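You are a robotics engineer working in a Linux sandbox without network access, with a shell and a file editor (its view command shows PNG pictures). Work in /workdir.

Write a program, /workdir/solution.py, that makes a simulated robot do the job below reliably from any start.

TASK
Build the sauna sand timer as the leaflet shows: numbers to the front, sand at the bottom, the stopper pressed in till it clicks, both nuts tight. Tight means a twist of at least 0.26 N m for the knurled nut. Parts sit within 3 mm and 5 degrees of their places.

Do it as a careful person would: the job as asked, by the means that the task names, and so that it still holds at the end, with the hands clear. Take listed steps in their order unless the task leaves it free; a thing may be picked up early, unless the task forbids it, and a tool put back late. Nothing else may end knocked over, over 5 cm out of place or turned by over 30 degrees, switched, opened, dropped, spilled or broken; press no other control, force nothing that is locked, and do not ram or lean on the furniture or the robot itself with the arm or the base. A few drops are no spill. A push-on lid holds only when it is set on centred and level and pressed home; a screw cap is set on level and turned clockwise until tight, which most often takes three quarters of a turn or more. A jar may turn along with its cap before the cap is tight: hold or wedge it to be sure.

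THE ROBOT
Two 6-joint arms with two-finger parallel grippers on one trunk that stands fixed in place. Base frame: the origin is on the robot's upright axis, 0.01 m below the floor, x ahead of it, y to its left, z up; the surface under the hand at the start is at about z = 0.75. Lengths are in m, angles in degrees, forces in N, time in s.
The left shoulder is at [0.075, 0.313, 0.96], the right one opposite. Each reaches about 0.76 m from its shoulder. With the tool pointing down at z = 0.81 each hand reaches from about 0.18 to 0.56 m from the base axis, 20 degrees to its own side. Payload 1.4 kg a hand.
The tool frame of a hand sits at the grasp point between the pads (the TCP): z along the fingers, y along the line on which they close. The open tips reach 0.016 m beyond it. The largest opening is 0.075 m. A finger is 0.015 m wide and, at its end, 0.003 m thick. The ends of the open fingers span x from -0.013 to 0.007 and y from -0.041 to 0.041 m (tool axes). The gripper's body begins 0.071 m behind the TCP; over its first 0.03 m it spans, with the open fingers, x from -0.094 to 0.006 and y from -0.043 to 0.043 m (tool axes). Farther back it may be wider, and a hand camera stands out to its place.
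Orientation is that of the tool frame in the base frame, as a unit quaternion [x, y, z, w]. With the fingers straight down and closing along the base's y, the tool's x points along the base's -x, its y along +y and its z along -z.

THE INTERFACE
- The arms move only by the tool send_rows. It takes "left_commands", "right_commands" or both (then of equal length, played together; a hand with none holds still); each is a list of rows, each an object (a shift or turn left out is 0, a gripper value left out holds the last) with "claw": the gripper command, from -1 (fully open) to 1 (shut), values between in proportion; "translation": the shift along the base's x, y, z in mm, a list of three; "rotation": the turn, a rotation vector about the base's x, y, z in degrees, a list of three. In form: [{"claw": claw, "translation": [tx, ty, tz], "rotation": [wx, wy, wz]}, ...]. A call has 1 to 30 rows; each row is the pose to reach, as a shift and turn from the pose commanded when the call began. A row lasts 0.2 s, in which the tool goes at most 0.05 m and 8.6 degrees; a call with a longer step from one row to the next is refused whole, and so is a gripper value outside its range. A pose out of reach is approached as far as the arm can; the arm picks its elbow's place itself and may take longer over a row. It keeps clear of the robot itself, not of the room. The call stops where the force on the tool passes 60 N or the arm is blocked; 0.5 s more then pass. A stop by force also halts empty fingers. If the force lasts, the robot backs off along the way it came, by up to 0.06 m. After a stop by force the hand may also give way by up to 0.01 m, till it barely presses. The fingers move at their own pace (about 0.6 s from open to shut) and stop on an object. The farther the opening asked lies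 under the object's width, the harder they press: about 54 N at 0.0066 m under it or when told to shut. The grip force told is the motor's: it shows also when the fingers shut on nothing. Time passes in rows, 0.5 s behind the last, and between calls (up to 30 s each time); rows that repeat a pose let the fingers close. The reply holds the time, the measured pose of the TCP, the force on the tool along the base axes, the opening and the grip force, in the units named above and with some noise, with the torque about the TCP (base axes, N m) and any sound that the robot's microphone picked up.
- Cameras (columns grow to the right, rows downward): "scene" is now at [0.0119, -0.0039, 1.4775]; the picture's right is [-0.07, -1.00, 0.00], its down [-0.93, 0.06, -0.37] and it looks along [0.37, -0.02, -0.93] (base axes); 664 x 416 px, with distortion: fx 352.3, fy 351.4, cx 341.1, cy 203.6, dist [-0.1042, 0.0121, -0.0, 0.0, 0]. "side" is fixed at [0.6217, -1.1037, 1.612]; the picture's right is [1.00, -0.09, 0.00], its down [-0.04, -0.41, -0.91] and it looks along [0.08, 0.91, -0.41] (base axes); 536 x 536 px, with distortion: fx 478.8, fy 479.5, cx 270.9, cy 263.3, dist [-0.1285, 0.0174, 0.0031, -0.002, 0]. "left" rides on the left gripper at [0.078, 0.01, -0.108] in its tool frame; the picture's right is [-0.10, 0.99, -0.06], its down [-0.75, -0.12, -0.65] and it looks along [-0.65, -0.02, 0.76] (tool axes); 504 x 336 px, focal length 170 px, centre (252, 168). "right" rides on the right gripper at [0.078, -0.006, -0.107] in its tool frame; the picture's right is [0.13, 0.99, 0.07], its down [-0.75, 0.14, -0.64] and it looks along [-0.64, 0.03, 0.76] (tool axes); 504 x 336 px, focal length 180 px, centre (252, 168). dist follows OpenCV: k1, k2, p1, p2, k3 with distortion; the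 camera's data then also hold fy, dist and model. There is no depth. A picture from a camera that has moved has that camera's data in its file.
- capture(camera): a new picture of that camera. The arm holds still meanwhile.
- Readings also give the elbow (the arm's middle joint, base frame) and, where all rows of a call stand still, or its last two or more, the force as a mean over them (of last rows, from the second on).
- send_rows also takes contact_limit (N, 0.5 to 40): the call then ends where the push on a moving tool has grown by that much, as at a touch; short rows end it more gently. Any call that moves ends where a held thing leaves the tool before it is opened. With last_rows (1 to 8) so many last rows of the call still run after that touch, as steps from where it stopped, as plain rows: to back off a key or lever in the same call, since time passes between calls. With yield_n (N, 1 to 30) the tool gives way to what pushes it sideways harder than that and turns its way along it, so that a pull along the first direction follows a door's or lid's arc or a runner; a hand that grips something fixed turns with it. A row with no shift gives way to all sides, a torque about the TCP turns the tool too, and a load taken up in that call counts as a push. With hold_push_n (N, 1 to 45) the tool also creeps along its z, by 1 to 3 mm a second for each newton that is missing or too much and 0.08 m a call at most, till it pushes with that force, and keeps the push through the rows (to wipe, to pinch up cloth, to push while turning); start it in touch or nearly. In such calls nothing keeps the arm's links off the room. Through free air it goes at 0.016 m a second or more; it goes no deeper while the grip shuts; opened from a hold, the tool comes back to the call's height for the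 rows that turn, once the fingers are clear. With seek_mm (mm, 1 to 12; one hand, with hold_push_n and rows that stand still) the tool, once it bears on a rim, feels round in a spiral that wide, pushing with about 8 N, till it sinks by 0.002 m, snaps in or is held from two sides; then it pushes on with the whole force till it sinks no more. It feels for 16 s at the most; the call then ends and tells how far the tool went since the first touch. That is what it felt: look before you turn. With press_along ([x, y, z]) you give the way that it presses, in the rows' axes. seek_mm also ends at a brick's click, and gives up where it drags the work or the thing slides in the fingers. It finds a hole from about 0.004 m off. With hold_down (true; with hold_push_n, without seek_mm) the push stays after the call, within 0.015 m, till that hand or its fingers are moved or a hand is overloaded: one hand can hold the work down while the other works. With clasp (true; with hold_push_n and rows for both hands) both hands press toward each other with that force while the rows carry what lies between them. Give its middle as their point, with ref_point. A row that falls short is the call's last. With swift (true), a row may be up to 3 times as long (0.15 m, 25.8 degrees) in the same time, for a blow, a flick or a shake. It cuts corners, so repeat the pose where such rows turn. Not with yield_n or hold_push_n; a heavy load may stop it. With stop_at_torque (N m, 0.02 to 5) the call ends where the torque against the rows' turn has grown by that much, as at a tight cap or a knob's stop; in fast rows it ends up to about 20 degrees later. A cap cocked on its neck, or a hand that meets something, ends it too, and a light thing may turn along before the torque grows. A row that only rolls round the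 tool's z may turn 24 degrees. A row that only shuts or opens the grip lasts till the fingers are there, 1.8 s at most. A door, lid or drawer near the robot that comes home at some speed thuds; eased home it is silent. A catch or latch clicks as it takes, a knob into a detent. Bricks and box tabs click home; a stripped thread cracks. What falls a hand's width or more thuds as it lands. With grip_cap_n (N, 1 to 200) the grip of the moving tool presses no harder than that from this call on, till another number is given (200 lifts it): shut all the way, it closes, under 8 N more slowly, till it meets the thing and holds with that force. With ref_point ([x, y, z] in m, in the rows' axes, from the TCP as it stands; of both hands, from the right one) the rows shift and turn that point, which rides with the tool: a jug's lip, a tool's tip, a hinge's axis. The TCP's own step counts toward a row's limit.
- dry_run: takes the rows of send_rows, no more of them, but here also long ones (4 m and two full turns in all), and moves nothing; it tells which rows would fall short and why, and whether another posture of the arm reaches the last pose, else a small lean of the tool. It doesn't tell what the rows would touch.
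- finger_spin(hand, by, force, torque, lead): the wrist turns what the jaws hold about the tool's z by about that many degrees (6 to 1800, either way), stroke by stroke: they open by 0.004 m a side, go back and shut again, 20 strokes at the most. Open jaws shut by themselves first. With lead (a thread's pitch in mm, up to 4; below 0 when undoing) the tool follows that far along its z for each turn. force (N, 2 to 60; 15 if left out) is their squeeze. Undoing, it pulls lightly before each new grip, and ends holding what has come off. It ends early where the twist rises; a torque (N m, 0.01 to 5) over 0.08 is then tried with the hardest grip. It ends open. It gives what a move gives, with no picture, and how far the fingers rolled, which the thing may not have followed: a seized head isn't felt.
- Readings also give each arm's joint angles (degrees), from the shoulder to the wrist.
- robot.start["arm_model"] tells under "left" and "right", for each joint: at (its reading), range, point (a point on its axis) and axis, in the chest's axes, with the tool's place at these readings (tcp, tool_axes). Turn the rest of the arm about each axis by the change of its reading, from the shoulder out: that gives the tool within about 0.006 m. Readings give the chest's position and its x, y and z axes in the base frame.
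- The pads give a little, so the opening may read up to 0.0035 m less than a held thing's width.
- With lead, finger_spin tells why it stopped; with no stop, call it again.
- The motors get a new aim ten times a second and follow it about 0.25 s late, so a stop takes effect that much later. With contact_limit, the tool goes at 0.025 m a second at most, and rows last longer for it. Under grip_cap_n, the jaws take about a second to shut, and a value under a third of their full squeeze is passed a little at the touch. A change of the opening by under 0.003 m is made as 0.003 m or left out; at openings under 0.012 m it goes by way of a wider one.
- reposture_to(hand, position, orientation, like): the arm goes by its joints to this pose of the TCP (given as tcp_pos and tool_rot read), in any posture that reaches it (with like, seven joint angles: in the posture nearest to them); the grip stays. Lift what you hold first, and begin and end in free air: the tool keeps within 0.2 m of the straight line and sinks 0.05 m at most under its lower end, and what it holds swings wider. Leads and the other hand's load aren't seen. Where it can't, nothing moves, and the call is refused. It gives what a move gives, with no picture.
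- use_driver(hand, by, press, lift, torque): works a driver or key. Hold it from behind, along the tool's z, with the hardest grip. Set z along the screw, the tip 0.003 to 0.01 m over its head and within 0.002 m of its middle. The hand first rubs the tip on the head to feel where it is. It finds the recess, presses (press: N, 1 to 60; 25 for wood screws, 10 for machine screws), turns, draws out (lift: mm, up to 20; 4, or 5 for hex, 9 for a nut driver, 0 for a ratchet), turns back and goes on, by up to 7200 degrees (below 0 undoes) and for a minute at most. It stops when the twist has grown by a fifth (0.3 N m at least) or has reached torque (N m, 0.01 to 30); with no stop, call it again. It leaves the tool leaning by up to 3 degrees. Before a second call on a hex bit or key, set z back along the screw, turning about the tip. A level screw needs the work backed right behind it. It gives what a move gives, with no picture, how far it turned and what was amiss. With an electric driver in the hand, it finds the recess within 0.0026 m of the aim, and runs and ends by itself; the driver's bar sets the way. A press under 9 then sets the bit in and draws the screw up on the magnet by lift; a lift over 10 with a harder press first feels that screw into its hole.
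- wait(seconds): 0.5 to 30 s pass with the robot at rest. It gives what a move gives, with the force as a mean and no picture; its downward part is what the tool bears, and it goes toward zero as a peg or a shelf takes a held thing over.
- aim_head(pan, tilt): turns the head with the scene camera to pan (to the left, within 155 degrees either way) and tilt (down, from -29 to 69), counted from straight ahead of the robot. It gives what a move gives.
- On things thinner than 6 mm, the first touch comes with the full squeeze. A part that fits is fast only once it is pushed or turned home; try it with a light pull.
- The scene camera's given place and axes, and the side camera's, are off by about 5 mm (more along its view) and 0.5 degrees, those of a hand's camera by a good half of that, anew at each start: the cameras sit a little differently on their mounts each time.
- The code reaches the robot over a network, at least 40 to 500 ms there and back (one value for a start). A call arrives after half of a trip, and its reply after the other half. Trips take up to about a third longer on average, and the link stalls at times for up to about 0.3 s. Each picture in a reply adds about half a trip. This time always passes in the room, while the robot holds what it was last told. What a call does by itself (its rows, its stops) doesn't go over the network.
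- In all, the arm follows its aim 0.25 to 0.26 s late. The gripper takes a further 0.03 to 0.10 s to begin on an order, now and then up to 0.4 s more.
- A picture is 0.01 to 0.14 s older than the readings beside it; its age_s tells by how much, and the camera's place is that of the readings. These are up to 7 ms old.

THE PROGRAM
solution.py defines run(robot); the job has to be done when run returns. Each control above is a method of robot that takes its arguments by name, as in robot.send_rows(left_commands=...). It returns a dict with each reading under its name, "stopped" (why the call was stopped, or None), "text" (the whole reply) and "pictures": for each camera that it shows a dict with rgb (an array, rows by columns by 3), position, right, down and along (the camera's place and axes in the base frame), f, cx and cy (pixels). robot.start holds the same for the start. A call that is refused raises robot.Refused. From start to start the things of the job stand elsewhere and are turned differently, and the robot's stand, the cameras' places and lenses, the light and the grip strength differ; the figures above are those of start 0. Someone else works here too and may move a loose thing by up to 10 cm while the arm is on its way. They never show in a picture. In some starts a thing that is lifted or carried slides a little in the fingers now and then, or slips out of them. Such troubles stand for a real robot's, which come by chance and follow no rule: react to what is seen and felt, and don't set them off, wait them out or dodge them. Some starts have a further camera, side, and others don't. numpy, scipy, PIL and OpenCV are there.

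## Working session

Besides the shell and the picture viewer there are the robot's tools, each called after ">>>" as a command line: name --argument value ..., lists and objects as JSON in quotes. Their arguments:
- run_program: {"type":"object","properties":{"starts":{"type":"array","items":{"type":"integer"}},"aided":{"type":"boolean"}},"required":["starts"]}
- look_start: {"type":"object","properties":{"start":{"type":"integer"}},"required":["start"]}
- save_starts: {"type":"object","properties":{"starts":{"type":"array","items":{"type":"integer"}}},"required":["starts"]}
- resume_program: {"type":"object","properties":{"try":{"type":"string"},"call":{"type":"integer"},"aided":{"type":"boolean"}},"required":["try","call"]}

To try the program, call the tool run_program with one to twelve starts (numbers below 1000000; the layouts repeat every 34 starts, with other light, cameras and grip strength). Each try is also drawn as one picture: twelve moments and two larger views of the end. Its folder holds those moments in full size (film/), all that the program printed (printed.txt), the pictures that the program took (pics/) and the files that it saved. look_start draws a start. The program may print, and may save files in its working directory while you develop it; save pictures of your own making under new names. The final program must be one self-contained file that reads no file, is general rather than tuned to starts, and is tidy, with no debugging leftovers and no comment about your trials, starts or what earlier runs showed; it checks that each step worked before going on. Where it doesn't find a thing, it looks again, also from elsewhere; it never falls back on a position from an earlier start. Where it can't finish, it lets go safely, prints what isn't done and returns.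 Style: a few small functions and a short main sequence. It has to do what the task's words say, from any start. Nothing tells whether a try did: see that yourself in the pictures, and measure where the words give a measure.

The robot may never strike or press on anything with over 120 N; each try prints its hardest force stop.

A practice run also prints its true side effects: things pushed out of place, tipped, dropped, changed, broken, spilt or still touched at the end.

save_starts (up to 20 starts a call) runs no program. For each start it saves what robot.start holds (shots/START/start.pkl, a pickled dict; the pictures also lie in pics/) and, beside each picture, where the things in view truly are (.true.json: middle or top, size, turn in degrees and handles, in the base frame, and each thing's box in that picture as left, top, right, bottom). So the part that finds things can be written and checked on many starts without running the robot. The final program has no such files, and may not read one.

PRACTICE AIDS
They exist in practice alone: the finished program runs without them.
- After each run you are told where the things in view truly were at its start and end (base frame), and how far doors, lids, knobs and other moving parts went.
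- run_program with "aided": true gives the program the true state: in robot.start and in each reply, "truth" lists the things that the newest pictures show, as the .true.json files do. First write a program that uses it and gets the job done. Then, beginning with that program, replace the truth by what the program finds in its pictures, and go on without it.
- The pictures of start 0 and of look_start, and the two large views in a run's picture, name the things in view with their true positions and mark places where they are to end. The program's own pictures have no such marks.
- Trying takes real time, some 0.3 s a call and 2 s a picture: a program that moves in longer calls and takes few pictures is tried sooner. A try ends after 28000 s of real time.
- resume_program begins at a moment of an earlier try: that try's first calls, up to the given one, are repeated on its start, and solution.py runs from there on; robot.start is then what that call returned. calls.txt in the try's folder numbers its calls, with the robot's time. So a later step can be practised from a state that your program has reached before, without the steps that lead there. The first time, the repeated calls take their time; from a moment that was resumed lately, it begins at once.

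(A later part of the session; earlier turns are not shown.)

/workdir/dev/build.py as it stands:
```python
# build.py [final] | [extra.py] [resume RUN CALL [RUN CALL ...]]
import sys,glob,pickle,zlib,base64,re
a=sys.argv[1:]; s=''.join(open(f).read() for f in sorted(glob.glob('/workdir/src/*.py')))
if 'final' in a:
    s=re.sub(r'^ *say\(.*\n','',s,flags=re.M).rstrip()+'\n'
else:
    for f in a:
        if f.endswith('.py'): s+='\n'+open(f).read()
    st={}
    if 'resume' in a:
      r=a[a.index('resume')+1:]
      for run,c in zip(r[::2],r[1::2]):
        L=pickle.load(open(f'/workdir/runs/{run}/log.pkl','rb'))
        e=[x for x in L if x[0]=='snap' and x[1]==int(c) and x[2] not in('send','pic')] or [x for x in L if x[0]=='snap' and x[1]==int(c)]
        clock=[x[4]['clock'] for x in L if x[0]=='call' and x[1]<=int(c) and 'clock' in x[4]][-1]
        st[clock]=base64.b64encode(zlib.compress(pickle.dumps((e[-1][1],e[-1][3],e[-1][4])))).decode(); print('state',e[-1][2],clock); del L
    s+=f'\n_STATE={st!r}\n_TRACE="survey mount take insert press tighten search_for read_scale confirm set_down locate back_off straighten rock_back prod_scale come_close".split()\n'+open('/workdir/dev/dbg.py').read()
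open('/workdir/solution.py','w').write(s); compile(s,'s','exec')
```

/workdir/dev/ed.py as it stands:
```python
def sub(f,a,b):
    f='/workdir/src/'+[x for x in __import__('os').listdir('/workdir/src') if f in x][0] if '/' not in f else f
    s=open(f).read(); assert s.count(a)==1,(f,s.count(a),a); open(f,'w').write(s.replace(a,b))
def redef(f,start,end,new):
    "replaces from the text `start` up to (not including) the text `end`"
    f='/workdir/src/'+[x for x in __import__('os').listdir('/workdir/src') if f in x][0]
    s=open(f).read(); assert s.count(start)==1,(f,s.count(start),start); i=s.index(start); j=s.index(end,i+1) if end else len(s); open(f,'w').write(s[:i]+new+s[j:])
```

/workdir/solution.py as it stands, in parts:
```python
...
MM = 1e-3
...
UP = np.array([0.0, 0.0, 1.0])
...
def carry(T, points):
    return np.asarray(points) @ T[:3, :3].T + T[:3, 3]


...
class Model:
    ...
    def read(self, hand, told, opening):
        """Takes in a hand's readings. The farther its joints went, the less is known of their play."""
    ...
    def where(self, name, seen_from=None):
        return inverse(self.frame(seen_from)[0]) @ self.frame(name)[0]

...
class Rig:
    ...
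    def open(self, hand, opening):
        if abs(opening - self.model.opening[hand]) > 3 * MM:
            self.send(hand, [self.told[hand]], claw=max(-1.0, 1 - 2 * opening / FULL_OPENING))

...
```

```bash
cd /workdir; cat src/85_finish.py src/87_scale.py src/90_run.py; cat src/30_kit.py
```

```text
# ---------------------------------------------------------------- pressing and screwing

NUT_TURNS = 7
TIGHT = 0.26
# By how much a nut's twist has to pass that. Each time that the pads slip on it, less will do.
MARGINS = (0.12, 0.06, 0.03, 0.0)


def make_finger(rig, hand):
    """Shuts a hand where there is nothing for it to catch hold of."""
    rig.park(*HANDS)
    rig.shut(hand, 20)


def check_seat(rig, hand, name):
    """Sees how deep a part sits in its place."""
    pictures = rig.look(hand)
    follow_shift(rig.model, pictures, name, doubt(0.5, 2, 0.5, 0))
    if is_gone(rig.model, pictures, name):
        rig.model.hang(name, "board")
        raise Trouble(f"the {name} has left its place")


def check_washer(rig, name):
    """Sees that a washer is still on its rod. A jolt to the light base can throw it off."""
    pictures = rig.look(come_close(rig, name, np.array((1, 0, -1))))
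    if not confirm(rig, pictures, name, doubt(0.7, 0.5, 0.5, 0)):
        rig.model.hang(name, "board")
        raise Trouble(f"the {name} has left its rod")


def press(rig, name):
    """Presses straight down on a part, harder and harder, till it clicks."""
    model = rig.model

    def top():
        return carry(model.where(name), 2 * KIT[name].middle * model.size)

    hand, T = steepest_pose(model, top())
    make_finger(rig, hand)
    rig.travel(hand, lifted(T, 0.02))
    check_seat(rig, hand, name)
    rig.settle(hand, FINGERTIP, pose(top() + 0.003 * UP, T[:3, :3]), 1.5 * MM)
    joints, leaning = joint_angles(hand, rig.aim[hand])[0], rig.leaning(hand, model.joints[hand], FINGERTIP)
    for force in range(4, 57, 4):
        rig.drive(hand, [joints + leaning * f for f in (force - 3, force - 2, force - 1, force, force)])
        drift = (model.where(hand) @ FINGERTIP)[:3, 3] - top()
        say(' press', force, rig.force(hand), drift / MM)
        if rig.heard_click or np.linalg.norm(drift[:2]) > 0.008:
            break
    rig.drive(hand, [joints + leaning * f for f in range(force + 2, -1, -3)])
    rig.slide(hand, lifted(T, 0.025), 0.005)
    model.loosen(name, doubt(0.3, 1.5, 0.5, 0))
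    model.loosen("base", NUDGED)
    if not rig.heard_click:
        raise Trouble(f"the {name} did not click")


def run_down(rig, hand, name, stroke, limit):
    """Turns the gripped nut through one stroke. Gives the twist at its end, or None if the nut got stiff."""
    model = rig.model
    foot = pose(model.where(name)[:3, 3])
    offset = pose((inverse(foot @ stroke[0]) @ model.where(hand))[:3, 3] * (1, 0, 1))
    poses = [foot @ T @ offset for T in (stroke[0], between(stroke[0], stroke[1], 0.35), *stroke[1:])]
    for half in (poses[:len(poses) // 2 + 1], poses[len(poses) // 2:]):
        try:
            rig.guide(hand, half, STEADYING, stop_at_torque=limit)
        except Trouble:
            return None
        say(' turned', rig.twist(hand, name), rig.force(hand), (model.where(hand) - half[-1])[:3, 3] / MM)
        if rig.twist(hand, name) > limit:
            return None
    return rig.twist(hand, name)


def wind_up(rig, hand, name, friction):
    """Turns the gripped nut on in small steps till it is well tight. Gives the twist that it bore."""
    model, twists, borne = rig.model, [0.0], 0.0
    start, foot = model.where(hand), model.where(name)[:3, 3]
    for count in range(1, 10):
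        rig.guide(hand, [swung(start, foot, count * 5 * DEG)], STEADYING)
        twists.append(rig.twist(hand, name) - friction)
        say(' wind', twists[-1], rig.force(hand), (inverse(model.where(hand)) @ model.where(name))[:3, 3] / MM)
        borne = max(borne, np.mean(twists[-2:]))
        rolled_off = abs(model.where(name, hand)[0, 3] - carry(inverse(start), foot)[0]) > 0.005
        if borne > TIGHT + MARGINS[0] or rolled_off or count >= 4 and borne < 0.07:
            break
    return borne


def tighten(rig, name):
    """Runs a nut down its rod stroke by stroke, and turns it tight."""
    model, (hand, stroke) = rig.model, longest_stroke(rig.model, name)
    frictions, stiff, windings, per_turn = [0.05], False, [], 360 / STROKE_STEP / (len(stroke) - 1)
    say('stroke', hand, len(stroke) * 8, np.arcsin(-stroke[0][2, 2]) / DEG)

    def foot(height=0.0):
        return pose(model.where(name)[:3, 3] + height * UP)

    rig.park(OTHER[hand])
    rig.open(hand, NUT_OPENING)
    rig.travel(hand, foot(0.025) @ stroke[0])
    for count in range(int(2 * NUT_TURNS * per_turn)):
        if count % 3 == 0 or stiff:
            check_seat(rig, hand, name)
            say(' nut', model.values[name][:3, 3] / MM / model.size)
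        rig.settle(hand, PINCH, foot() @ stroke[0] @ PINCH, np.array([1.3, 1.3, 2]) * MM)
        rig.shut(hand, 200 if stiff else 40)
        if stiff:
            margin = np.take(MARGINS, sum(borne > TIGHT / 2 for borne in windings), mode="clip")
            windings.append(wind_up(rig, hand, name, np.median(frictions)))
            tight, stiff = windings[-1] > TIGHT + margin, windings[-1] > TIGHT / 2
            say('wound', count, tight, windings[-1], np.median(frictions), model.values[name][2, 3] / MM / model.size)
        else:
            twist = run_down(rig, hand, name, stroke, 0.18 + 0.03 * min(len(windings), 4))
            tight, stiff = False, twist is None or count > (NUT_TURNS + 1.5) * per_turn
            frictions += [] if stiff else [twist]
        rig.open(hand, NUT_OPENING)
        if tight:
            rig.rise(hand, 0.03)
            return
        reached = np.argmin([np.linalg.norm(turn_between(T, model.where(hand))) for T in stroke])
        rig.follow(hand, [foot(0.007) @ T for T in stroke[reached::-1]])
        model.loosen(name, doubt(0, 0.7, 0, 0))
        model.loosen("base", NUDGED)
    raise Trouble(f"{name} did not get tight")


# ---------------------------------------------------------------- keeping the scale upright

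def lean_of_scale(rig, hand):
    """Looks how far the scale's middle lies behind its place. Its slot is wide enough for it to lean either way."""
    model, pictures, trials = rig.model, rig.look(hand, unsure=["scale"]), []
    place = inverse(model.where("base")) @ place_of(model, "scale")
    for lean in np.linspace(-6, 6, 7) * DEG:
        trial = model.copy()
        trial.put("scale", place @ turn(0, lean), doubt(0.4, 0.3, 1.5, 0.5) * (1, 1, 1, 1, 0.1, 1), "base")
        trial.fit(pictures, ["scale"])
        trials.append((edge_lengths(trial, pictures, "scale")[0], trial))
    say('leans', *[f'{t.values["scale"][1, 2] / DEG:.1f}:{s:.0f}' for s, t in trials])
    model.adopt(max(trials, key=score_of)[1])
    say('lean', carry(inverse(place) @ model.values["scale"], KIT["scale"].middle)[1] / MM, sighting(model, pictures, "scale"))
    if not is_seen(model, pictures, "scale"):
        raise Trouble("the scale can't be seen in its slot")
    return carry(inverse(place) @ model.values["scale"], KIT["scale"].middle)[1]


def prod_scale(rig, way):
    """Pushes the scale from behind (1) or from the front (-1), bit by bit, till it stands."""
    model, (hand, touch) = rig.model, prodding_pose(rig.model, way)

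    def goal(distance):
        return place_of(model, "scale") @ pose((0, way * distance, 0)) @ touch

    make_finger(rig, hand)
    rig.travel(hand, goal(STAND_OFF))
    rig.look(hand, unsure=["scale"])
    for distance in np.array([15, 9, 6, *np.arange(4, -4.1, -1)]) * MM:
        rig.nudge(hand, 0.8 * (goal(distance) - model.where(hand))[:3, 3])
        say(' prod', distance / MM, (inverse(place_of(model, "scale")) @ model.where(hand) - touch)[:3, 3] / MM, rig.force(hand))
        if distance < 5 * MM and way * lean_of_scale(rig, hand) < 0.9 * MM:
            break
    rig.slide(hand, pose((goal(STAND_OFF) - goal(0))[:3, 3]) @ rig.command(hand), 0.004)


def rock_back(rig):
    """Tips the built timer back a little, since no finger gets in front of the scale any more."""
    model, base = rig.model, rig.model.where("base")
    hand, T = steepest_pose(model, carry(base, np.array((0, -45, 118)) * MM * model.size))
    room, along = Room(model, hand, ignore=HANDS), base[:3, :3] @ unit(np.array([0, 1, 0.38]))
    touch = min((pose(base[:3, 1] * reach * MM) @ T for reach in range(25)), key=lambda at: abs(room.gap(at, 0)))
    make_finger(rig, hand)
    rig.travel(hand, lifted(T, 0.012))
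    rig.look(hand)
    rig.settle(hand, FINGERTIP, T @ FINGERTIP, 2 * MM)
    start = rig.command(hand)
    for _ in range(10):
        left = 0.009 - (model.where(hand) - touch)[:3, 3] @ along
        say(' rock', left / MM, rig.force(hand))
        if left < 0.7 * MM:
            break
        rig.slide(hand, pose(along * np.clip(0.6 * left, 1.5 * MM, 0.01)) @ rig.command(hand), 2 * MM)
    rig.slide(hand, start, 2 * MM)
    model.loosen("base", NUDGED)


def straighten(rig, name):
    """Looks at the scale from the side, and stands it up if it leans."""
    model = rig.model
    for upright in np.linspace(1.7, 2.4, 8) * MM:
        lean = lean_of_scale(rig, come_close(rig, name, model.where("base")[:3, 0]))
        if abs(lean) < upright:
            return
        if lean < 0 and model.parents["crossbar"] == "base":
            rock_back(rig)
        else:
            prod_scale(rig, np.sign(lean))
    raise Trouble(f"the {name} keeps leaning")


def faces_front(rig):
    read_scale(rig)
    return np.diag(rig.model.values["scale"]).min() > 0


def check_scale(rig, name):
    """Sees that the numbers face the front. A lean doesn't hold up the work, since it is seen to again at the end."""
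    if not faces_front(rig):
        back_off(rig)
        if not faces_front(rig):
            rig.model.hang(name, "board")
            raise Trouble(f"the {name} is the wrong way round")
    with contextlib.suppress(Trouble):
        straighten(rig, name)


# ---------------------------------------------------------------- the job

# The parts in the leaflet's order, and what is done to each once it is in its place.
STEPS = [("scale", check_scale), ("glass", None), ("spindle 1", None), ("spindle 2", None),
         ("crossbar", None), ("stopper", press), ("washer 1", None), ("washer 2", None), ("nut 1", None),
         ("washer 2", check_washer), ("nut 1", tighten), ("washer 2", check_washer), ("nut 2", tighten),
         ("scale", straighten)]
TRIES = 8


def back_off(rig):
    """Brings both hands up out of the work, opens those that hold no part, and notes a part that was lost."""
    model = rig.model
    if "board" in model.values:
        model.loosen("board", doubt(2, 0, 0, 0.3))
    for hand in set(HANDS) - rig.parked:
        load = rig.load(hand)
        model.mishaps[hand].append(model.where(hand))
        with contextlib.suppress(Trouble):
            if not load and model.opening[hand] > EMPTY:
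                rig.open(hand, model.opening[hand] + min(PLAYS))
            rig.rise(hand, 0.03)
        if load and model.opening[hand] < EMPTY:
            model.put(load[0], pose(on_mat(model, load[0])), resting_doubt(load[0]), "board")


def fit(rig, name, finish):
    """Mounts a part and finishes it off, and tries again after a mishap."""
    rig.after_mishap = False
    for _ in range(TRIES):
        try:
            mount(rig, name)
            return finish and finish(rig, name)
        except Trouble as trouble:
            print(f"{name.capitalize()}: {trouble}.")
            back_off(rig)
            rig.after_mishap = True
    raise Trouble(f"too much went wrong with the {name}")


def parts_astray(rig):
    """Takes the hands away for a last look, and gives the parts that are off their places."""
    model = rig.model
    rig.park(*HANDS)
    rig.look("scene")
    return [name for name in PARTS
            if np.linalg.norm(carry(model.where(name) - place_of(model, name), KIT[name].middle)) > 3 * MM]


def leave(rig):
    """Puts back what is still held, and takes the hands away."""
    back_off(rig)
    for hand in HANDS:
        with contextlib.suppress(Trouble):
            if rig.load(hand):
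                set_down(rig, rig.load(hand)[0], landing=0.03)
        with contextlib.suppress(Trouble):
            rig.park(hand)


def run(robot):
    rig, todo = Rig(robot), list(STEPS)
    try:
        survey(rig)
        while todo:
            fit(rig, *todo[0])
            todo.pop(0)
        astray = parts_astray(rig)
        print(f"Not in place: {', '.join(astray)}." if astray else "The sand timer is built.")
    except Trouble as trouble:
        print(f"Stopped: {trouble}. Not done:", ", ".join(dict(todo)))
        leave(rig)
# ---------------------------------------------------------------- the kit and the hands
# Sizes in mm for a kit of size 1. Each thing's frame sits in the middle of its foot;
# on the board and the base, x runs to the robot's right and y away from it.

RODS = ((-56, -3), (56, -3))
SEAT, SLOT = (0, -3), (0, 20.2)
BASE_TOP, ROD_TOP, PEG_TOP, BOARD_THICKNESS = 20, 146.4, 30, 12
JIG, GLASS_HOLDER, SCALE_HOLDER = (0, 33.5), (-190, 90.5), (-300, 90.5)
SPINDLE_PEGS, WASHER_PEGS, RAILS = ((-290, -50), (-190, -50)), ((240, 0), (310, 0)), ((210, 97), (280, 97))


def mirrored(half):
    """A whole profile from its lower half."""
    return half + [(r, 2 * half[-1][1] - z) for r, z in half[-2::-1]]


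def board_shape():
    board = Shape(3).outline(oblong(711.4, 311.4, 0))
    for side in (1, -1):
        board.box(12, 46, 0, 8.7, (side * 81.7, JIG[1]))
        for row in (1, -1):
            board.box(40, 12, 0, 8.7, (side * 55, JIG[1] + row * 37.7))
    for spindle_peg, washer_peg, rail in zip(SPINDLE_PEGS, WASHER_PEGS, RAILS):
        board.turned([(3.6, 0), (3.6, PEG_TOP)], spindle_peg, 16).turned([(7, 0), (7, 8)], washer_peg, 16)
        board.box(10, 60, 0, 8, rail)
    return board.box(50, 50, 0, 15.9, GLASS_HOLDER).box(70, 30, 0, 15.8, SCALE_HOLDER)


def base_shape():
    base = Shape(1.5).box(150, 62, 0, BASE_TOP)
    for rod in RODS:
        base.turned([(3.95, BASE_TOP), (3.95, ROD_TOP - 2.6), (3.1, ROD_TOP)], rod, 24)
    return base.outline(circle(13.55, BASE_TOP, SEAT)).outline(oblong(50.9, 6, BASE_TOP, SLOT))


def scale_shape():
    """The scale, with the lower edge of the label on its front."""
    return Shape(1.5).box(50, 5, 0, 106).edges([(-24, -2.5, 15)], [(24, -2.5, 15)], [(0, -1, 0)] * 2)


def ticks_shape():
    """The middle lines of the ticks that are printed on the scale's front."""
    starts = [(x, -2.5, z) for x in (-22, 14) for z in (24.3, 39.3, 54.3)]
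    return Shape(1).edges(starts, np.add(starts, (8, 0, 0)), [(0, -1, 0)] * 2)


def crossbar_shape():
    crossbar = Shape(1.5).box(150, 44, 0, 14).outline(circle(13.9, 14)).outline(circle(19.2, 14))
    crossbar.solids.clear()
    for side in (1, -1):
        crossbar.outline(circle(4.6, 14, (side * 56, 0)))
        for length, width, at in ((62, 44, (side * 44, 0)), (28, 8, (0, side * 18))):
            crossbar.solid(np.vstack([oblong(length, width, z, at) for z in (0, 14)]))
    return crossbar


def finger_shape(side):
    finger, mirror = Shape(), np.array([1, side, 1])
    for line in ([(7.3, 0, 14), (7.3, 1.7, 12.6), (7.1, 6.3, -12.2), (7.9, 12.5, -29.2), (7.8, 20.6, -48.2)],
                 [(10.3, 20, -54.2), (12.6, 18.8, -60.2)],
                 [(-4.6, 0, 15.8), (-18.6, 0, -0.2), (-31.6, 0, -21.2), (-39.9, 0, -34.2)]):
        finger.edges(line[:-1] * mirror, line[1:] * mirror, [(1, 0, 0), (1, 0, 0)])
    # The tip, the shank and the heel, each by its corners' x, thickness and z.
    for piece in ([(7.3, 2.7, 15.6), (-4.6, 2.7, 15.8), (-18.6, 0, 0), (7.3, 6.5, -13), (-27, 6.5, -13)],
                  [(7.3, 6, -11), (-25, 6, -11), (8, 21, -50), (11, 20, -71), (-75, 24, -71)],
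                  [(-45, 14, -38), (-98, 22, -62), (-98, 22, -74), (-45, 24, -74)]):
        finger.solid(np.vstack([piece * mirror, piece * np.array([1, 0, 1])]))
    return finger


def palm_shape():
    palm = Shape(4).box(102, 96, -101, -71, (-44, 0))
    return palm.hull(np.vstack([circle(34, z, (-44, 0), 8) for z in (-100, -200)]))


def camera_shape():
    return Shape(3).box(32, 46, -135, -100, (88, 0)).box(100, 30, -145, -115, (40, 0))


def leaflet_shape():
    """The room in which the leaflet may stand behind the board."""
    return Shape(8).hull([(x, y, z) for x in (-300, 300) for y, z in ((195, 0), (265, 255), (300, 255), (300, 0))])


SPINDLE = Shape(1.5).turned(mirrored([(10.5, 0), (10.5, 11.8), (8.15, 16.2), (10.44, 21), (8.66, 27.3),
                                      (10.41, 40), (10.5, 50)])).outline(circle(4.4, 100))
WASHER = Shape(1.2).turned([(12, 0), (12, 4.3)]).outline(circle(4.4, 4.3))
NUT = Shape(1.2).turned([(13, 0), (13, 13), (11.4, 15.4), (5.5, 18)])
KIT = {
    "mat": Shape(3).outline(oblong(711.4, 311.4, 0)),
    "board": board_shape(),
    "base": base_shape(),
    "scale": scale_shape(),
    "ticks": ticks_shape(),
    "glass": Shape(1.5).turned([(12.3, 1.5), (12.3, 36.3)])
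                       .turned(mirrored([(13, 0), (13, 40.2), (6.7, 52), (2.9, 58)]), opaque=False),
    "spindle 1": SPINDLE, "spindle 2": SPINDLE,
    "crossbar": crossbar_shape(),
    "stopper": Shape(1.5).turned([(12.6, 0), (13.3, 7), (17, 7), (17, 19.8), (13.8, 23)]),
    "washer 1": WASHER, "washer 2": WASHER,
    "nut 1": NUT, "nut 2": NUT,
}
BELONGS_TO = {"mat": "board", "ticks": "scale"}
PINCH, FINGERTIP = pose((0, 0, 0.008)), pose((0.007, 0, 0.014))
FINGER = {side: finger_shape(side) for side in (1, -1)}
FINGERS = {f"{hand} finger {side}": (hand, side) for hand in HANDS for side in (1, -1)}
FINGER_CLOUD = np.vstack([finger.cloud for finger in FINGER.values()])
PALM, CAMERA, LEAFLET = palm_shape(), camera_shape(), leaflet_shape()
CHEST = Shape(8).box(40, 800, 860, 960, (140, 0))
SHAPES = {**KIT, **{name: FINGER[side] for name, (_, side) in FINGERS.items()}, "left": PALM, "right": PALM}
```

```bash
cd /workdir/dev; export OMP_NUM_THREADS=1 OPENBLAS_NUM_THREADS=1; python t_sc.py '06[478]' | cut -c1-200 | tail -60
```

```text
64 204 50 taps 1 st 0 l f 57 err [ 0.2 -0.2] yaw 0.0 -0.1 tilt 1 0.2
64 212 49 taps 1 st 0 l f 66 err [-0.9  0.1] yaw 1.0 0.1 tilt 0 0.9
64 227 120 taps 1 st 0 r e 21 err [ 1.1 -4.4] yaw -1.0 -0.5 tilt 2 1.4
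64 228 49 taps 21 st 1 l f 74 err [1.2 0.5] yaw 0.0 -0.2 tilt 0 7.5
64 229 126 taps 1 st 0 r e 28 err [-0.1 -0.8] yaw 0.0 0.0 tilt 0 0.2
64 230 50 taps 6 st 0 l f 66 err [0.6 0.4] yaw 0.0 -0.2 tilt 1 0.6
64 231 135 taps 5 st 0 r e 24 err [ 0.7 -0.6] yaw 1.0 0.7 tilt 1 0.3
64 233 48 taps 1 st 0 l e 67 err [-0.5  0.6] yaw 0.0 -0.1 tilt 1 0.2
64 234 50 taps 30 st 6 l f 66 err [ 0.2 -1. ] yaw 0.0 0.2 tilt 0 0.6
64 234 174 taps 1 st 0 l f 67 err [ 1.1 -0. ] yaw 0.0 -0.1 tilt 0 1.2
64 235 125 taps 1 st 0 r e 19 err [-0.4 -0.9] yaw -1.0 0.1 tilt 1 0.2
64 236 121 taps 7 st 0 r e 27 err [-0.3  0.5] yaw -1.0 -0.6 tilt 1 1.8
64 237 49 taps 1 st 0 l f 66 err [-0.8 -0.2] yaw 0.0 -0.3 tilt 1 0.1
67 212 50 taps 1 st 0 l f 67 err [0.1 0.4] yaw 0.0 -0.2 tilt 1 0.6
67 228 51 taps 1 st 0 l f 67 err [1.2 0.3] yaw 0.0 -0.2 tilt 1 0.4
67 229 126 taps 1 st 0 r e 27 err [ 0.5 -1.2] yaw 0.0 0.2 tilt 0 0.1
67 230 50 taps 1 st 0 l f 67 err [-1.3  0.3] yaw 0.0 0.4 tilt 1 0.1
67 235 128 taps 7 st 0 r e 19 err [ 0.5 -1.7] yaw -2.0 -0.5 tilt 0 0.3
67 238 49 taps 1 st 0 l f 67 err [0.2 0.3] yaw 0.0 0.1 tilt 1 1.2
67 239 122 taps 1 st 0 r e 21 err [-0.  -0.4] yaw -1.0 -1.1 tilt 1 1.1
67 240 48 taps 1 st 8 l e 82 err [-0.1 -1.6] yaw 5.0 3.3 tilt 0 1.1
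67 240 100 taps 3 st 8 l e 80 err [-1.  -0.8] yaw 0.0 0.2 tilt 2 0.4
67 240 201 taps 1 st 0 l e 26 err [-0.4 -2.1] yaw -1.0 0.1 tilt 0 0.4
67 241 117 taps 1 st 0 l e 60 err [-0.4  0.4] yaw 0.0 0.3 tilt 1 0.3
67 242 120 taps 6 st 0 r e 13 err [-0.6 -1.1] yaw -1.0 0.0 tilt 1 0.5
67 243 122 taps 1 st 0 r e 27 err [ 0.6 -0.7] yaw 0.0 -0.0 tilt 0 0.8
67 244 124 taps 30 st 0 r e 18 err [-0.6 -1.6] yaw -2.0 0.2 tilt 0 0.2
67 244 226 taps 1 st 0 r e 16 err [ 0.8 -0.6] yaw -1.0 -0.4 tilt 0 0.3
68 245 123 taps 1 st 0 r e 19 err [0.4 0. ] yaw -1.0 -0.2 tilt 0 0.6
68 246 48 taps 2 st 0 l f 66 err [0.1 0.7] yaw 1.0 0.1 tilt 0 0.5
68 247 145 taps 1 st 0 r e 18 err [ 0.4 -0.7] yaw 0.0 0.6 tilt 2 2.0
68 248 183 taps 7 st 0 r e 25 err [ 0.7 -2.5] yaw 2.0 -1.0 tilt 1 0.6
68 249 48 taps 1 st 0 l f 67 err [ 0.3 -0.1] yaw 0.0 -0.2 tilt 1 0.6
68 250 123 taps 1 st 0 r e 26 err [-0.2 -1.5] yaw 1.0 0.0 tilt 1 0.2
68 251 50 taps 1 st 0 l f 65 err [-0.2 -0.2] yaw -1.0 -0.1 tilt 1 1.2
68 252 129 taps 1 st 0 r e 18 err [ 0.5 -0.3] yaw 1.0 -0.3 tilt 0 0.5
68 253 48 taps 1 st 0 l f 65 err [-0.6  0.1] yaw 0.0 -0.3 tilt 1 0.8
68 254 128 taps 1 st 0 r e 27 err [-0.6 -2.2] yaw 0.0 0.1 tilt 0 0.2
68 255 119 taps 1 st 0 r e 35 err [ 0.2 -2.2] yaw 0.0 -0.0 tilt 1 0.3
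```

```bash
cd /workdir/dev; python build.py final; awk 'length>120{print FILENAME": "FNR": "length}' ../solution.py; wc ../solution.py; python -m pyflakes ../solution.py 2>&1 | head; grep -n "say(" ../solution.py | head; python - <<'E'
import ast,re,collections
s=open('/workdir/solution.py').read()
t=ast.parse(s)
names=collections.Counter(re.findall(r'[A-Za-z_]\w*',s))
for n in ast.walk(t):
    if isinstance(n,(ast.FunctionDef,ast.ClassDef)) and names[n.name]<2: print('unused def',n.name)
for n in t.body:
    if isinstance(n,ast.Assign):
        for x in ast.walk(n):
            if isinstance(x,ast.Name) and isinstance(x.ctx,ast.Store) and names[x.id]<2: print('unused',x.id)
for f in ast.walk(t):
    if isinstance(f,ast.FunctionDef):
        st={x.id for x in ast.walk(f) if isinstance(x,ast.Name) and isinstance(x.ctx,ast.Store)}|{a.arg for a in f.args.args}
        ld={x.id for x in ast.walk(f) if isinstance(x,ast.Name) and isinstance(x.ctx,ast.Load)}
        u=st-ld-{'_','self'}
        if u: print(f.name,u)
E
```

```text
../solution.py: 901: 121
../solution.py: 1762: 121
  2376  14360 114459 ../solution.py
python3.13: No module named pyflakes
```

```bash
cd /workdir; sed -n '901p;1762p' solution.py; cat src/55_find.py
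```

```text
    """Per pixel, from 0 to 1, how like the part's colour it is, where neither the table nor a thing above a level is."""
        places += [(carry(model.where(other, "board"), UP * top * MM * model.size), 0.07) for other, top in tops.items()]
# ---------------------------------------------------------------- finding things in pictures

# Red over green, blue over green and brightness, as logarithms and against the mat: mean and spread.
COLOURS = {
    "scale": ((0.28, -0.3, 0.1), (0.16, 0.33, 0.6)),
    "glass": ((0.62, -0.3, -0.2), (0.18, 0.3, 0.5)),
    "spindle": ((0.35, -0.5, 0.1), (0.12, 0.3, 0.5)),
    "crossbar": ((0.45, -0.27, -0.3), (0.15, 0.2, 0.5)),
    "stopper": ((0.13, 0.02, -0.95), (0.1, 0.12, 0.45)),
    "washer": ((0.11, 0.0, 0.5), (0.07, 0.1, 0.45)),
    "nut": ((0.3, -0.85, 0.0), (0.12, 0.3, 0.5)),
}
# How well the outline of a part matches at the least where it really is.
CLEAR = {"scale": 0.4, "glass": 0.22, "spindle": 0.4, "crossbar": 0.45, "stopper": 0.5, "washer": 0.45,
         "nut": 0.45, "base": 0.45}


def kind(name):
    return name.split()[0]


def grid(half_x, half_y, step):
    x, y = (np.arange(-(half // step), half // step + 1) * step for half in (half_x, half_y))
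    return np.stack(np.meshgrid(x, y, [0.0]), -1).reshape(-1, 3)


def off_board(model, points):
    """How far points, given in the board's frame, lie beyond its rim."""
    return beyond(KIT["board"].bounds[[0, 1, 3, 4]], np.atleast_2d(points) / model.size)


def shown(model, picture, name, points):
    """The pixels of those points, given in a thing's frame, that the picture shows."""
    camera, points = model.camera_frame(picture)[0], carry(model.where(name), points)
    seen = carry(inverse(camera), points)
    uv = picture.project(seen)
    return uv[picture.shows(uv) & (seen[:, 2] > 0) & ~model.hidden(camera[:3, 3], points)]


def edge_lengths(model, pictures, name):
    """How much of a thing's outline the pictures bear out, and how much of it should show."""
    found = expected = 0
    for o in model.outlines(pictures, [name]):
        shares = 1 / np.exp(-0.5 * ((o.uv[:, None] - o.uv) ** 2).sum(2) / 1.5 ** 2).sum(1)
        found, expected = found + shares @ o.picture.match(o.uv, o.normals), expected + shares.sum()
    return found, expected


def sighting(model, pictures, name):
    """How well a thing's edges show where it is thought to be; NaN if it is out of sight."""
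    found, expected = edge_lengths(model, pictures, name)
    return found / expected if expected > 4 else np.nan


def is_seen(model, pictures, name):
    return sighting(model, pictures, name) > CLEAR[kind(name)]


def is_gone(model, pictures, name):
    return sighting(model, pictures, name) < min(0.6 * CLEAR[kind(name)], 0.24)


def find_mat(model, picture):
    """A camera's first fit, which may start far off: by the mat's colour, then by its edges."""
    rough, step = model.copy(), 0
    for blurs in ((14, 8, 4, 2), (6, 4, 2, 1.5), (4, 3, 2, 1.5)):
        step = step + rough.search([picture], ["mat"], Picture.mat_edge, blurs)
        rough.shift(model.values, step)
        rough.spread = rough.spread / 5
    names = [name for name in KIT if name in model.values]
    model.fit([picture], names, step=step + rough.search([picture], names))


def fitted(model, picture, names):
    """A copy of the model fitted to those things that are still there, and how well the board and base then show."""
    step, rough, trial = model.search([picture], names), model.copy(), model.copy()
    rough.shift(model.values, step)
    there = [o.name for o in rough.outlines([picture], names) if picture.match(o.uv, o.normals, 1.0).mean() > 0.15]
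    if there:
        trial.fit([picture], there, step=step)
    found, expected = np.sum([edge_lengths(trial, [picture], name) for name in ("board", "base")], 0)
    return (found + 30) / (expected + 40), trial


def align(model, picture, unsure=()):
    """Fits the model to all that the picture shows. If that goes badly, the hand may have strayed unusually far."""
    names = [name for name in KIT if name in model.values and name not in unsure]
    names += [name for name, (hand, _) in FINGERS.items() if hand == picture.camera]
    trials, loose = [fitted(model, picture, names)], model.copy()
    while picture.camera in HANDS and len(trials) < 3 and trials[-1][0] < 0.6:
        loose.loosen(picture.camera + " stray", 3 * len(trials) * STRAY)
        loose.loosen(picture.camera + " play", JOINT_PLAY)
        score, trial = fitted(loose, picture, names)
        trials.append((score - 0.06, trial))
        say('STRAYED', trials[0][0], score, trial.values[picture.camera + " stray"] / MM)
    model.adopt(max(trials, key=score_of)[1])
    mat = shown(model, picture, "board", grid(0.32, 0.135, 0.015))
    if len(mat) > 50:
        model.mat_tint[picture.camera] = np.median(sample(picture.tint, mat), 0)


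def refit(model, pictures, name, doubts):
    """A copy of the model with a thing that may have shifted by so much fitted anew."""
    trial = model.copy()
    trial.unsettle(name, doubts)
    trial.fit(pictures, [name], step=trial.search(pictures, [name]))
    return trial


def closeness(tints, tint, spread):
    return np.exp(-0.5 * (((tints - tint) / np.float32(spread)) ** 2).sum(-1))


def likeness(model, picture, name, level):
    """Per pixel, from 0 to 1, how like the part's colour it is, where neither the table nor a thing above a level is."""
    like = closeness(np.maximum(picture.tint - model.mat_tint[picture.camera], -1.1), *np.float32(COLOURS[kind(name)]))
    unexplained, board = np.ones_like(like), inverse(model.camera_frame(picture)[0]) @ model.where("board")
    ground = grid(0.5, 0.22, 0.01)
    mat, table = (shown(model, picture, "board", ground[side * off_board(model, ground) > 0]) for side in (-1, 1))
    if min(len(mat), len(table)) > 100:
        unexplained -= 0.85 * closeness(picture.tint, np.median(sample(picture.tint, table), 0), (0.1, 0.15, 0.3))
        cv2.fillConvexPoly(unexplained, cv2.convexHull(mat.round().astype(np.int32)), 1.0)
    for other in set(KIT) & set(model.values) - {name, "board"}:
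        T = model.where(other, "board")
        for corners in (carry(T, corners * model.size) for corners, _ in KIT[other].solids):
            seen = carry(board, corners)
            if seen[:, 2].min() > 0.03 and corners[:, 2].max() > level + 2 * MM:
                cv2.fillConvexPoly(unexplained, cv2.convexHull(picture.project(seen).round().astype(np.int32)), 0.3)
    return like * unexplained


def resting_doubt(name):
    """How far a part that rests on the board may be from a first guess."""
    ups_and_tilts = {"scale": (1, 2), "glass": (1, 0.5), "crossbar": (2, 3), "washer": (0.5, 0.5)}
    return doubt(3, *ups_and_tilts.get(kind(name), (0.1, 0.1)), 5)


def on_its_side(name):
    return pose((0, -KIT[name].middle[2], KIT[name].points[:, 1].max())) @ turn(0, -np.pi / 2)


def resting_poses(name):
    """The ways in which a part can rest on the mat: upright, and lying."""
    yaws = [turn(2, yaw * DEG) for yaw in range(-88, 272, 8)]
    count = {"washer": 0, "crossbar": 0, "spindle": 23, "scale": 23}.get(kind(name))
    return yaws[:23] if name in ("scale", "crossbar") else [np.eye(4)], [T @ on_its_side(name) for T in yaws[:count]]


def suitability(model, picture, like, name, T, shifts=np.zeros((1, 3)), blur=0.7):
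    """How well a part's colour, and its outline, suit the picture at a pose on the board with each of these shifts."""
    board = inverse(model.camera_frame(picture)[0]) @ model.where("board")
    T, moves, filling = board @ T, (shifts @ board[:3, :3].T)[:, None], KIT[name].filling
    filling = filling[np.random.default_rng(0).permutation(len(filling))[:20]]
    uv = picture.project(carry(T, filling * model.size) + moves)
    colours, edges = (sample(like, uv) * picture.shows(uv)).mean(1), np.zeros(len(shifts))
    kept = np.flatnonzero(colours > 0.2)
    outline = model.outline(picture, name, T, most=60) if len(kept) else None
    if outline and len(outline.uv) > 8:
        uv = picture.project(carry(T, outline.points * model.size) + moves[kept])
        edges[kept] = (picture.match(uv, outline.normals, blur) * picture.shows(uv)).mean(1)
    return colours / 2, edges


def is_free(model, name, T):
    """Whether the part, at a pose on the board, is clear of all the other things."""
    points = carry(T, KIT[name].cloud * model.size)
    return all(np.mean(KIT[other].gaps(carry(inverse(model.where(other, "board")), points) / model.size) < 0) < 0.25
               for other in set(KIT) & set(model.values) - {name})


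def candidates(model, picture, like, name, rests, near, within):
    """The poses on the board near a point that best suit the part's colour and outline, and the next free ones."""
    board = inverse(model.camera_frame(picture)[0]) @ model.where("board")
    tiles, shifts, found = grid(within + 0.016, within + 0.016, 0.032), grid(0.0165, 0.0165, 0.002), []
    for tile in tiles[np.linalg.norm(tiles, axis=1) < within + 0.022] + near:
        tile = tile - UP * BOARD_THICKNESS * MM * model.size * (off_board(model, tile) > 0)
        for rest in rests:
            uv = picture.project(carry(board, tile + shifts[::3] + carry(rest, KIT[name].filling.mean(0))))
            if (sample(like, uv) * picture.shows(uv) > 0.3).sum() > 3:
                scores = sum(suitability(model, picture, like, name, pose(tile) @ rest, shifts))
                found.append((scores.max(), pose(tile + shifts[scores.argmax()]) @ rest))
    found = [T for _, T in sorted(found, key=score_of, reverse=True)]
    return found[:6] + list(itertools.islice((T for T in found[6:] if is_free(model, name, T)), 3))


def locate(model, pictures, name, near, within):
    """Looks for a part within some distance of a point of the board, and says if it was found.

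    Several views can also tell that it has fallen over, or that something props it up.
    """
    views, anyhow = [(picture, likeness(model, picture, name, near[2])) for picture in pictures], len(pictures) > 1
    resting, propped, trials = [], [], []

    def suits(T):
        scores = sorted((suitability(model, *view, name, T, blur=1.5) for view in views), key=np.sum)
        return np.mean(scores[-2:], (0, 2))

    def best_of(poses, count):
        return sorted((T for T in poses if is_free(model, name, T)), key=lambda T: -suits(T).sum())[:count]

    for (picture, like), rests in itertools.product(views, resting_poses(name)[:1 + anyhow]):
        eye = (inverse(model.where("board")) @ model.camera_frame(picture)[0])[:3, 3]
        for T in candidates(model, picture, like, name, rests, near, within):
            ray = eye - carry(T, KIT[name].middle)
            resting.append(T)
            propped += best_of([pose(ray / ray[2] * height * MM) @ T for height in range(0, 21 * anyhow, 4)], 1)
    propped = best_of(propped, 6) + [model.values[name]] if anyhow else []
    for poses, doubts, liking in ((best_of(resting, 6), resting_doubt(name), 0.06), (propped, doubt(3, 3, 6, 6), 0)):
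        for T in poses:
            trial = model.copy()
            trial.put(name, T, np.zeros(6), "board")
            trial.unsettle(name, doubts)
            trial.fit(pictures, [name], (1.4, 1.0, 0.7), trial.search(pictures, [name]) if anyhow else None)
            say('  trial' if anyhow else None, name, liking, sighting(trial, pictures, name), suits(trial.values[name]), carry(trial.values[name], KIT[name].middle) / MM, trial.values[name][:3, 2])
            if is_seen(trial, pictures, name) and is_free(trial, name, trial.values[name]):
                trials.append((sighting(trial, pictures, name) + suits(trial.values[name])[0] + liking, trial))
    if trials:
        model.adopt(max(trials, key=score_of)[1])
    return bool(trials)
```

```bash
cd /workdir/dev; cat > /tmp/e1.py <<'E'
from ed import *
sub('find','"""Per pixel, from 0 to 1, how like the part\'s colour it is, where neither the table nor a thing above a level is."""','"""Per pixel, from 0 to 1, how like the part\'s colour it is. The table and things above a level count less."""')
sub('steps','''        places += [(carry(model.where(other, "board"), UP * top * MM * model.size), 0.07) for other, top in tops.items()]''','''        places += [(carry(model.where(under, "board"), UP * top * MM * model.size), 0.07)
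                   for under, top in tops.items()]''')
E
PYTHONPATH=. python /tmp/e1.py; python build.py final; awk 'length>120{print FILENAME": "FNR": "length}' ../solution.py; cp -r ../src ../src_069
```

```text
(no output)
```

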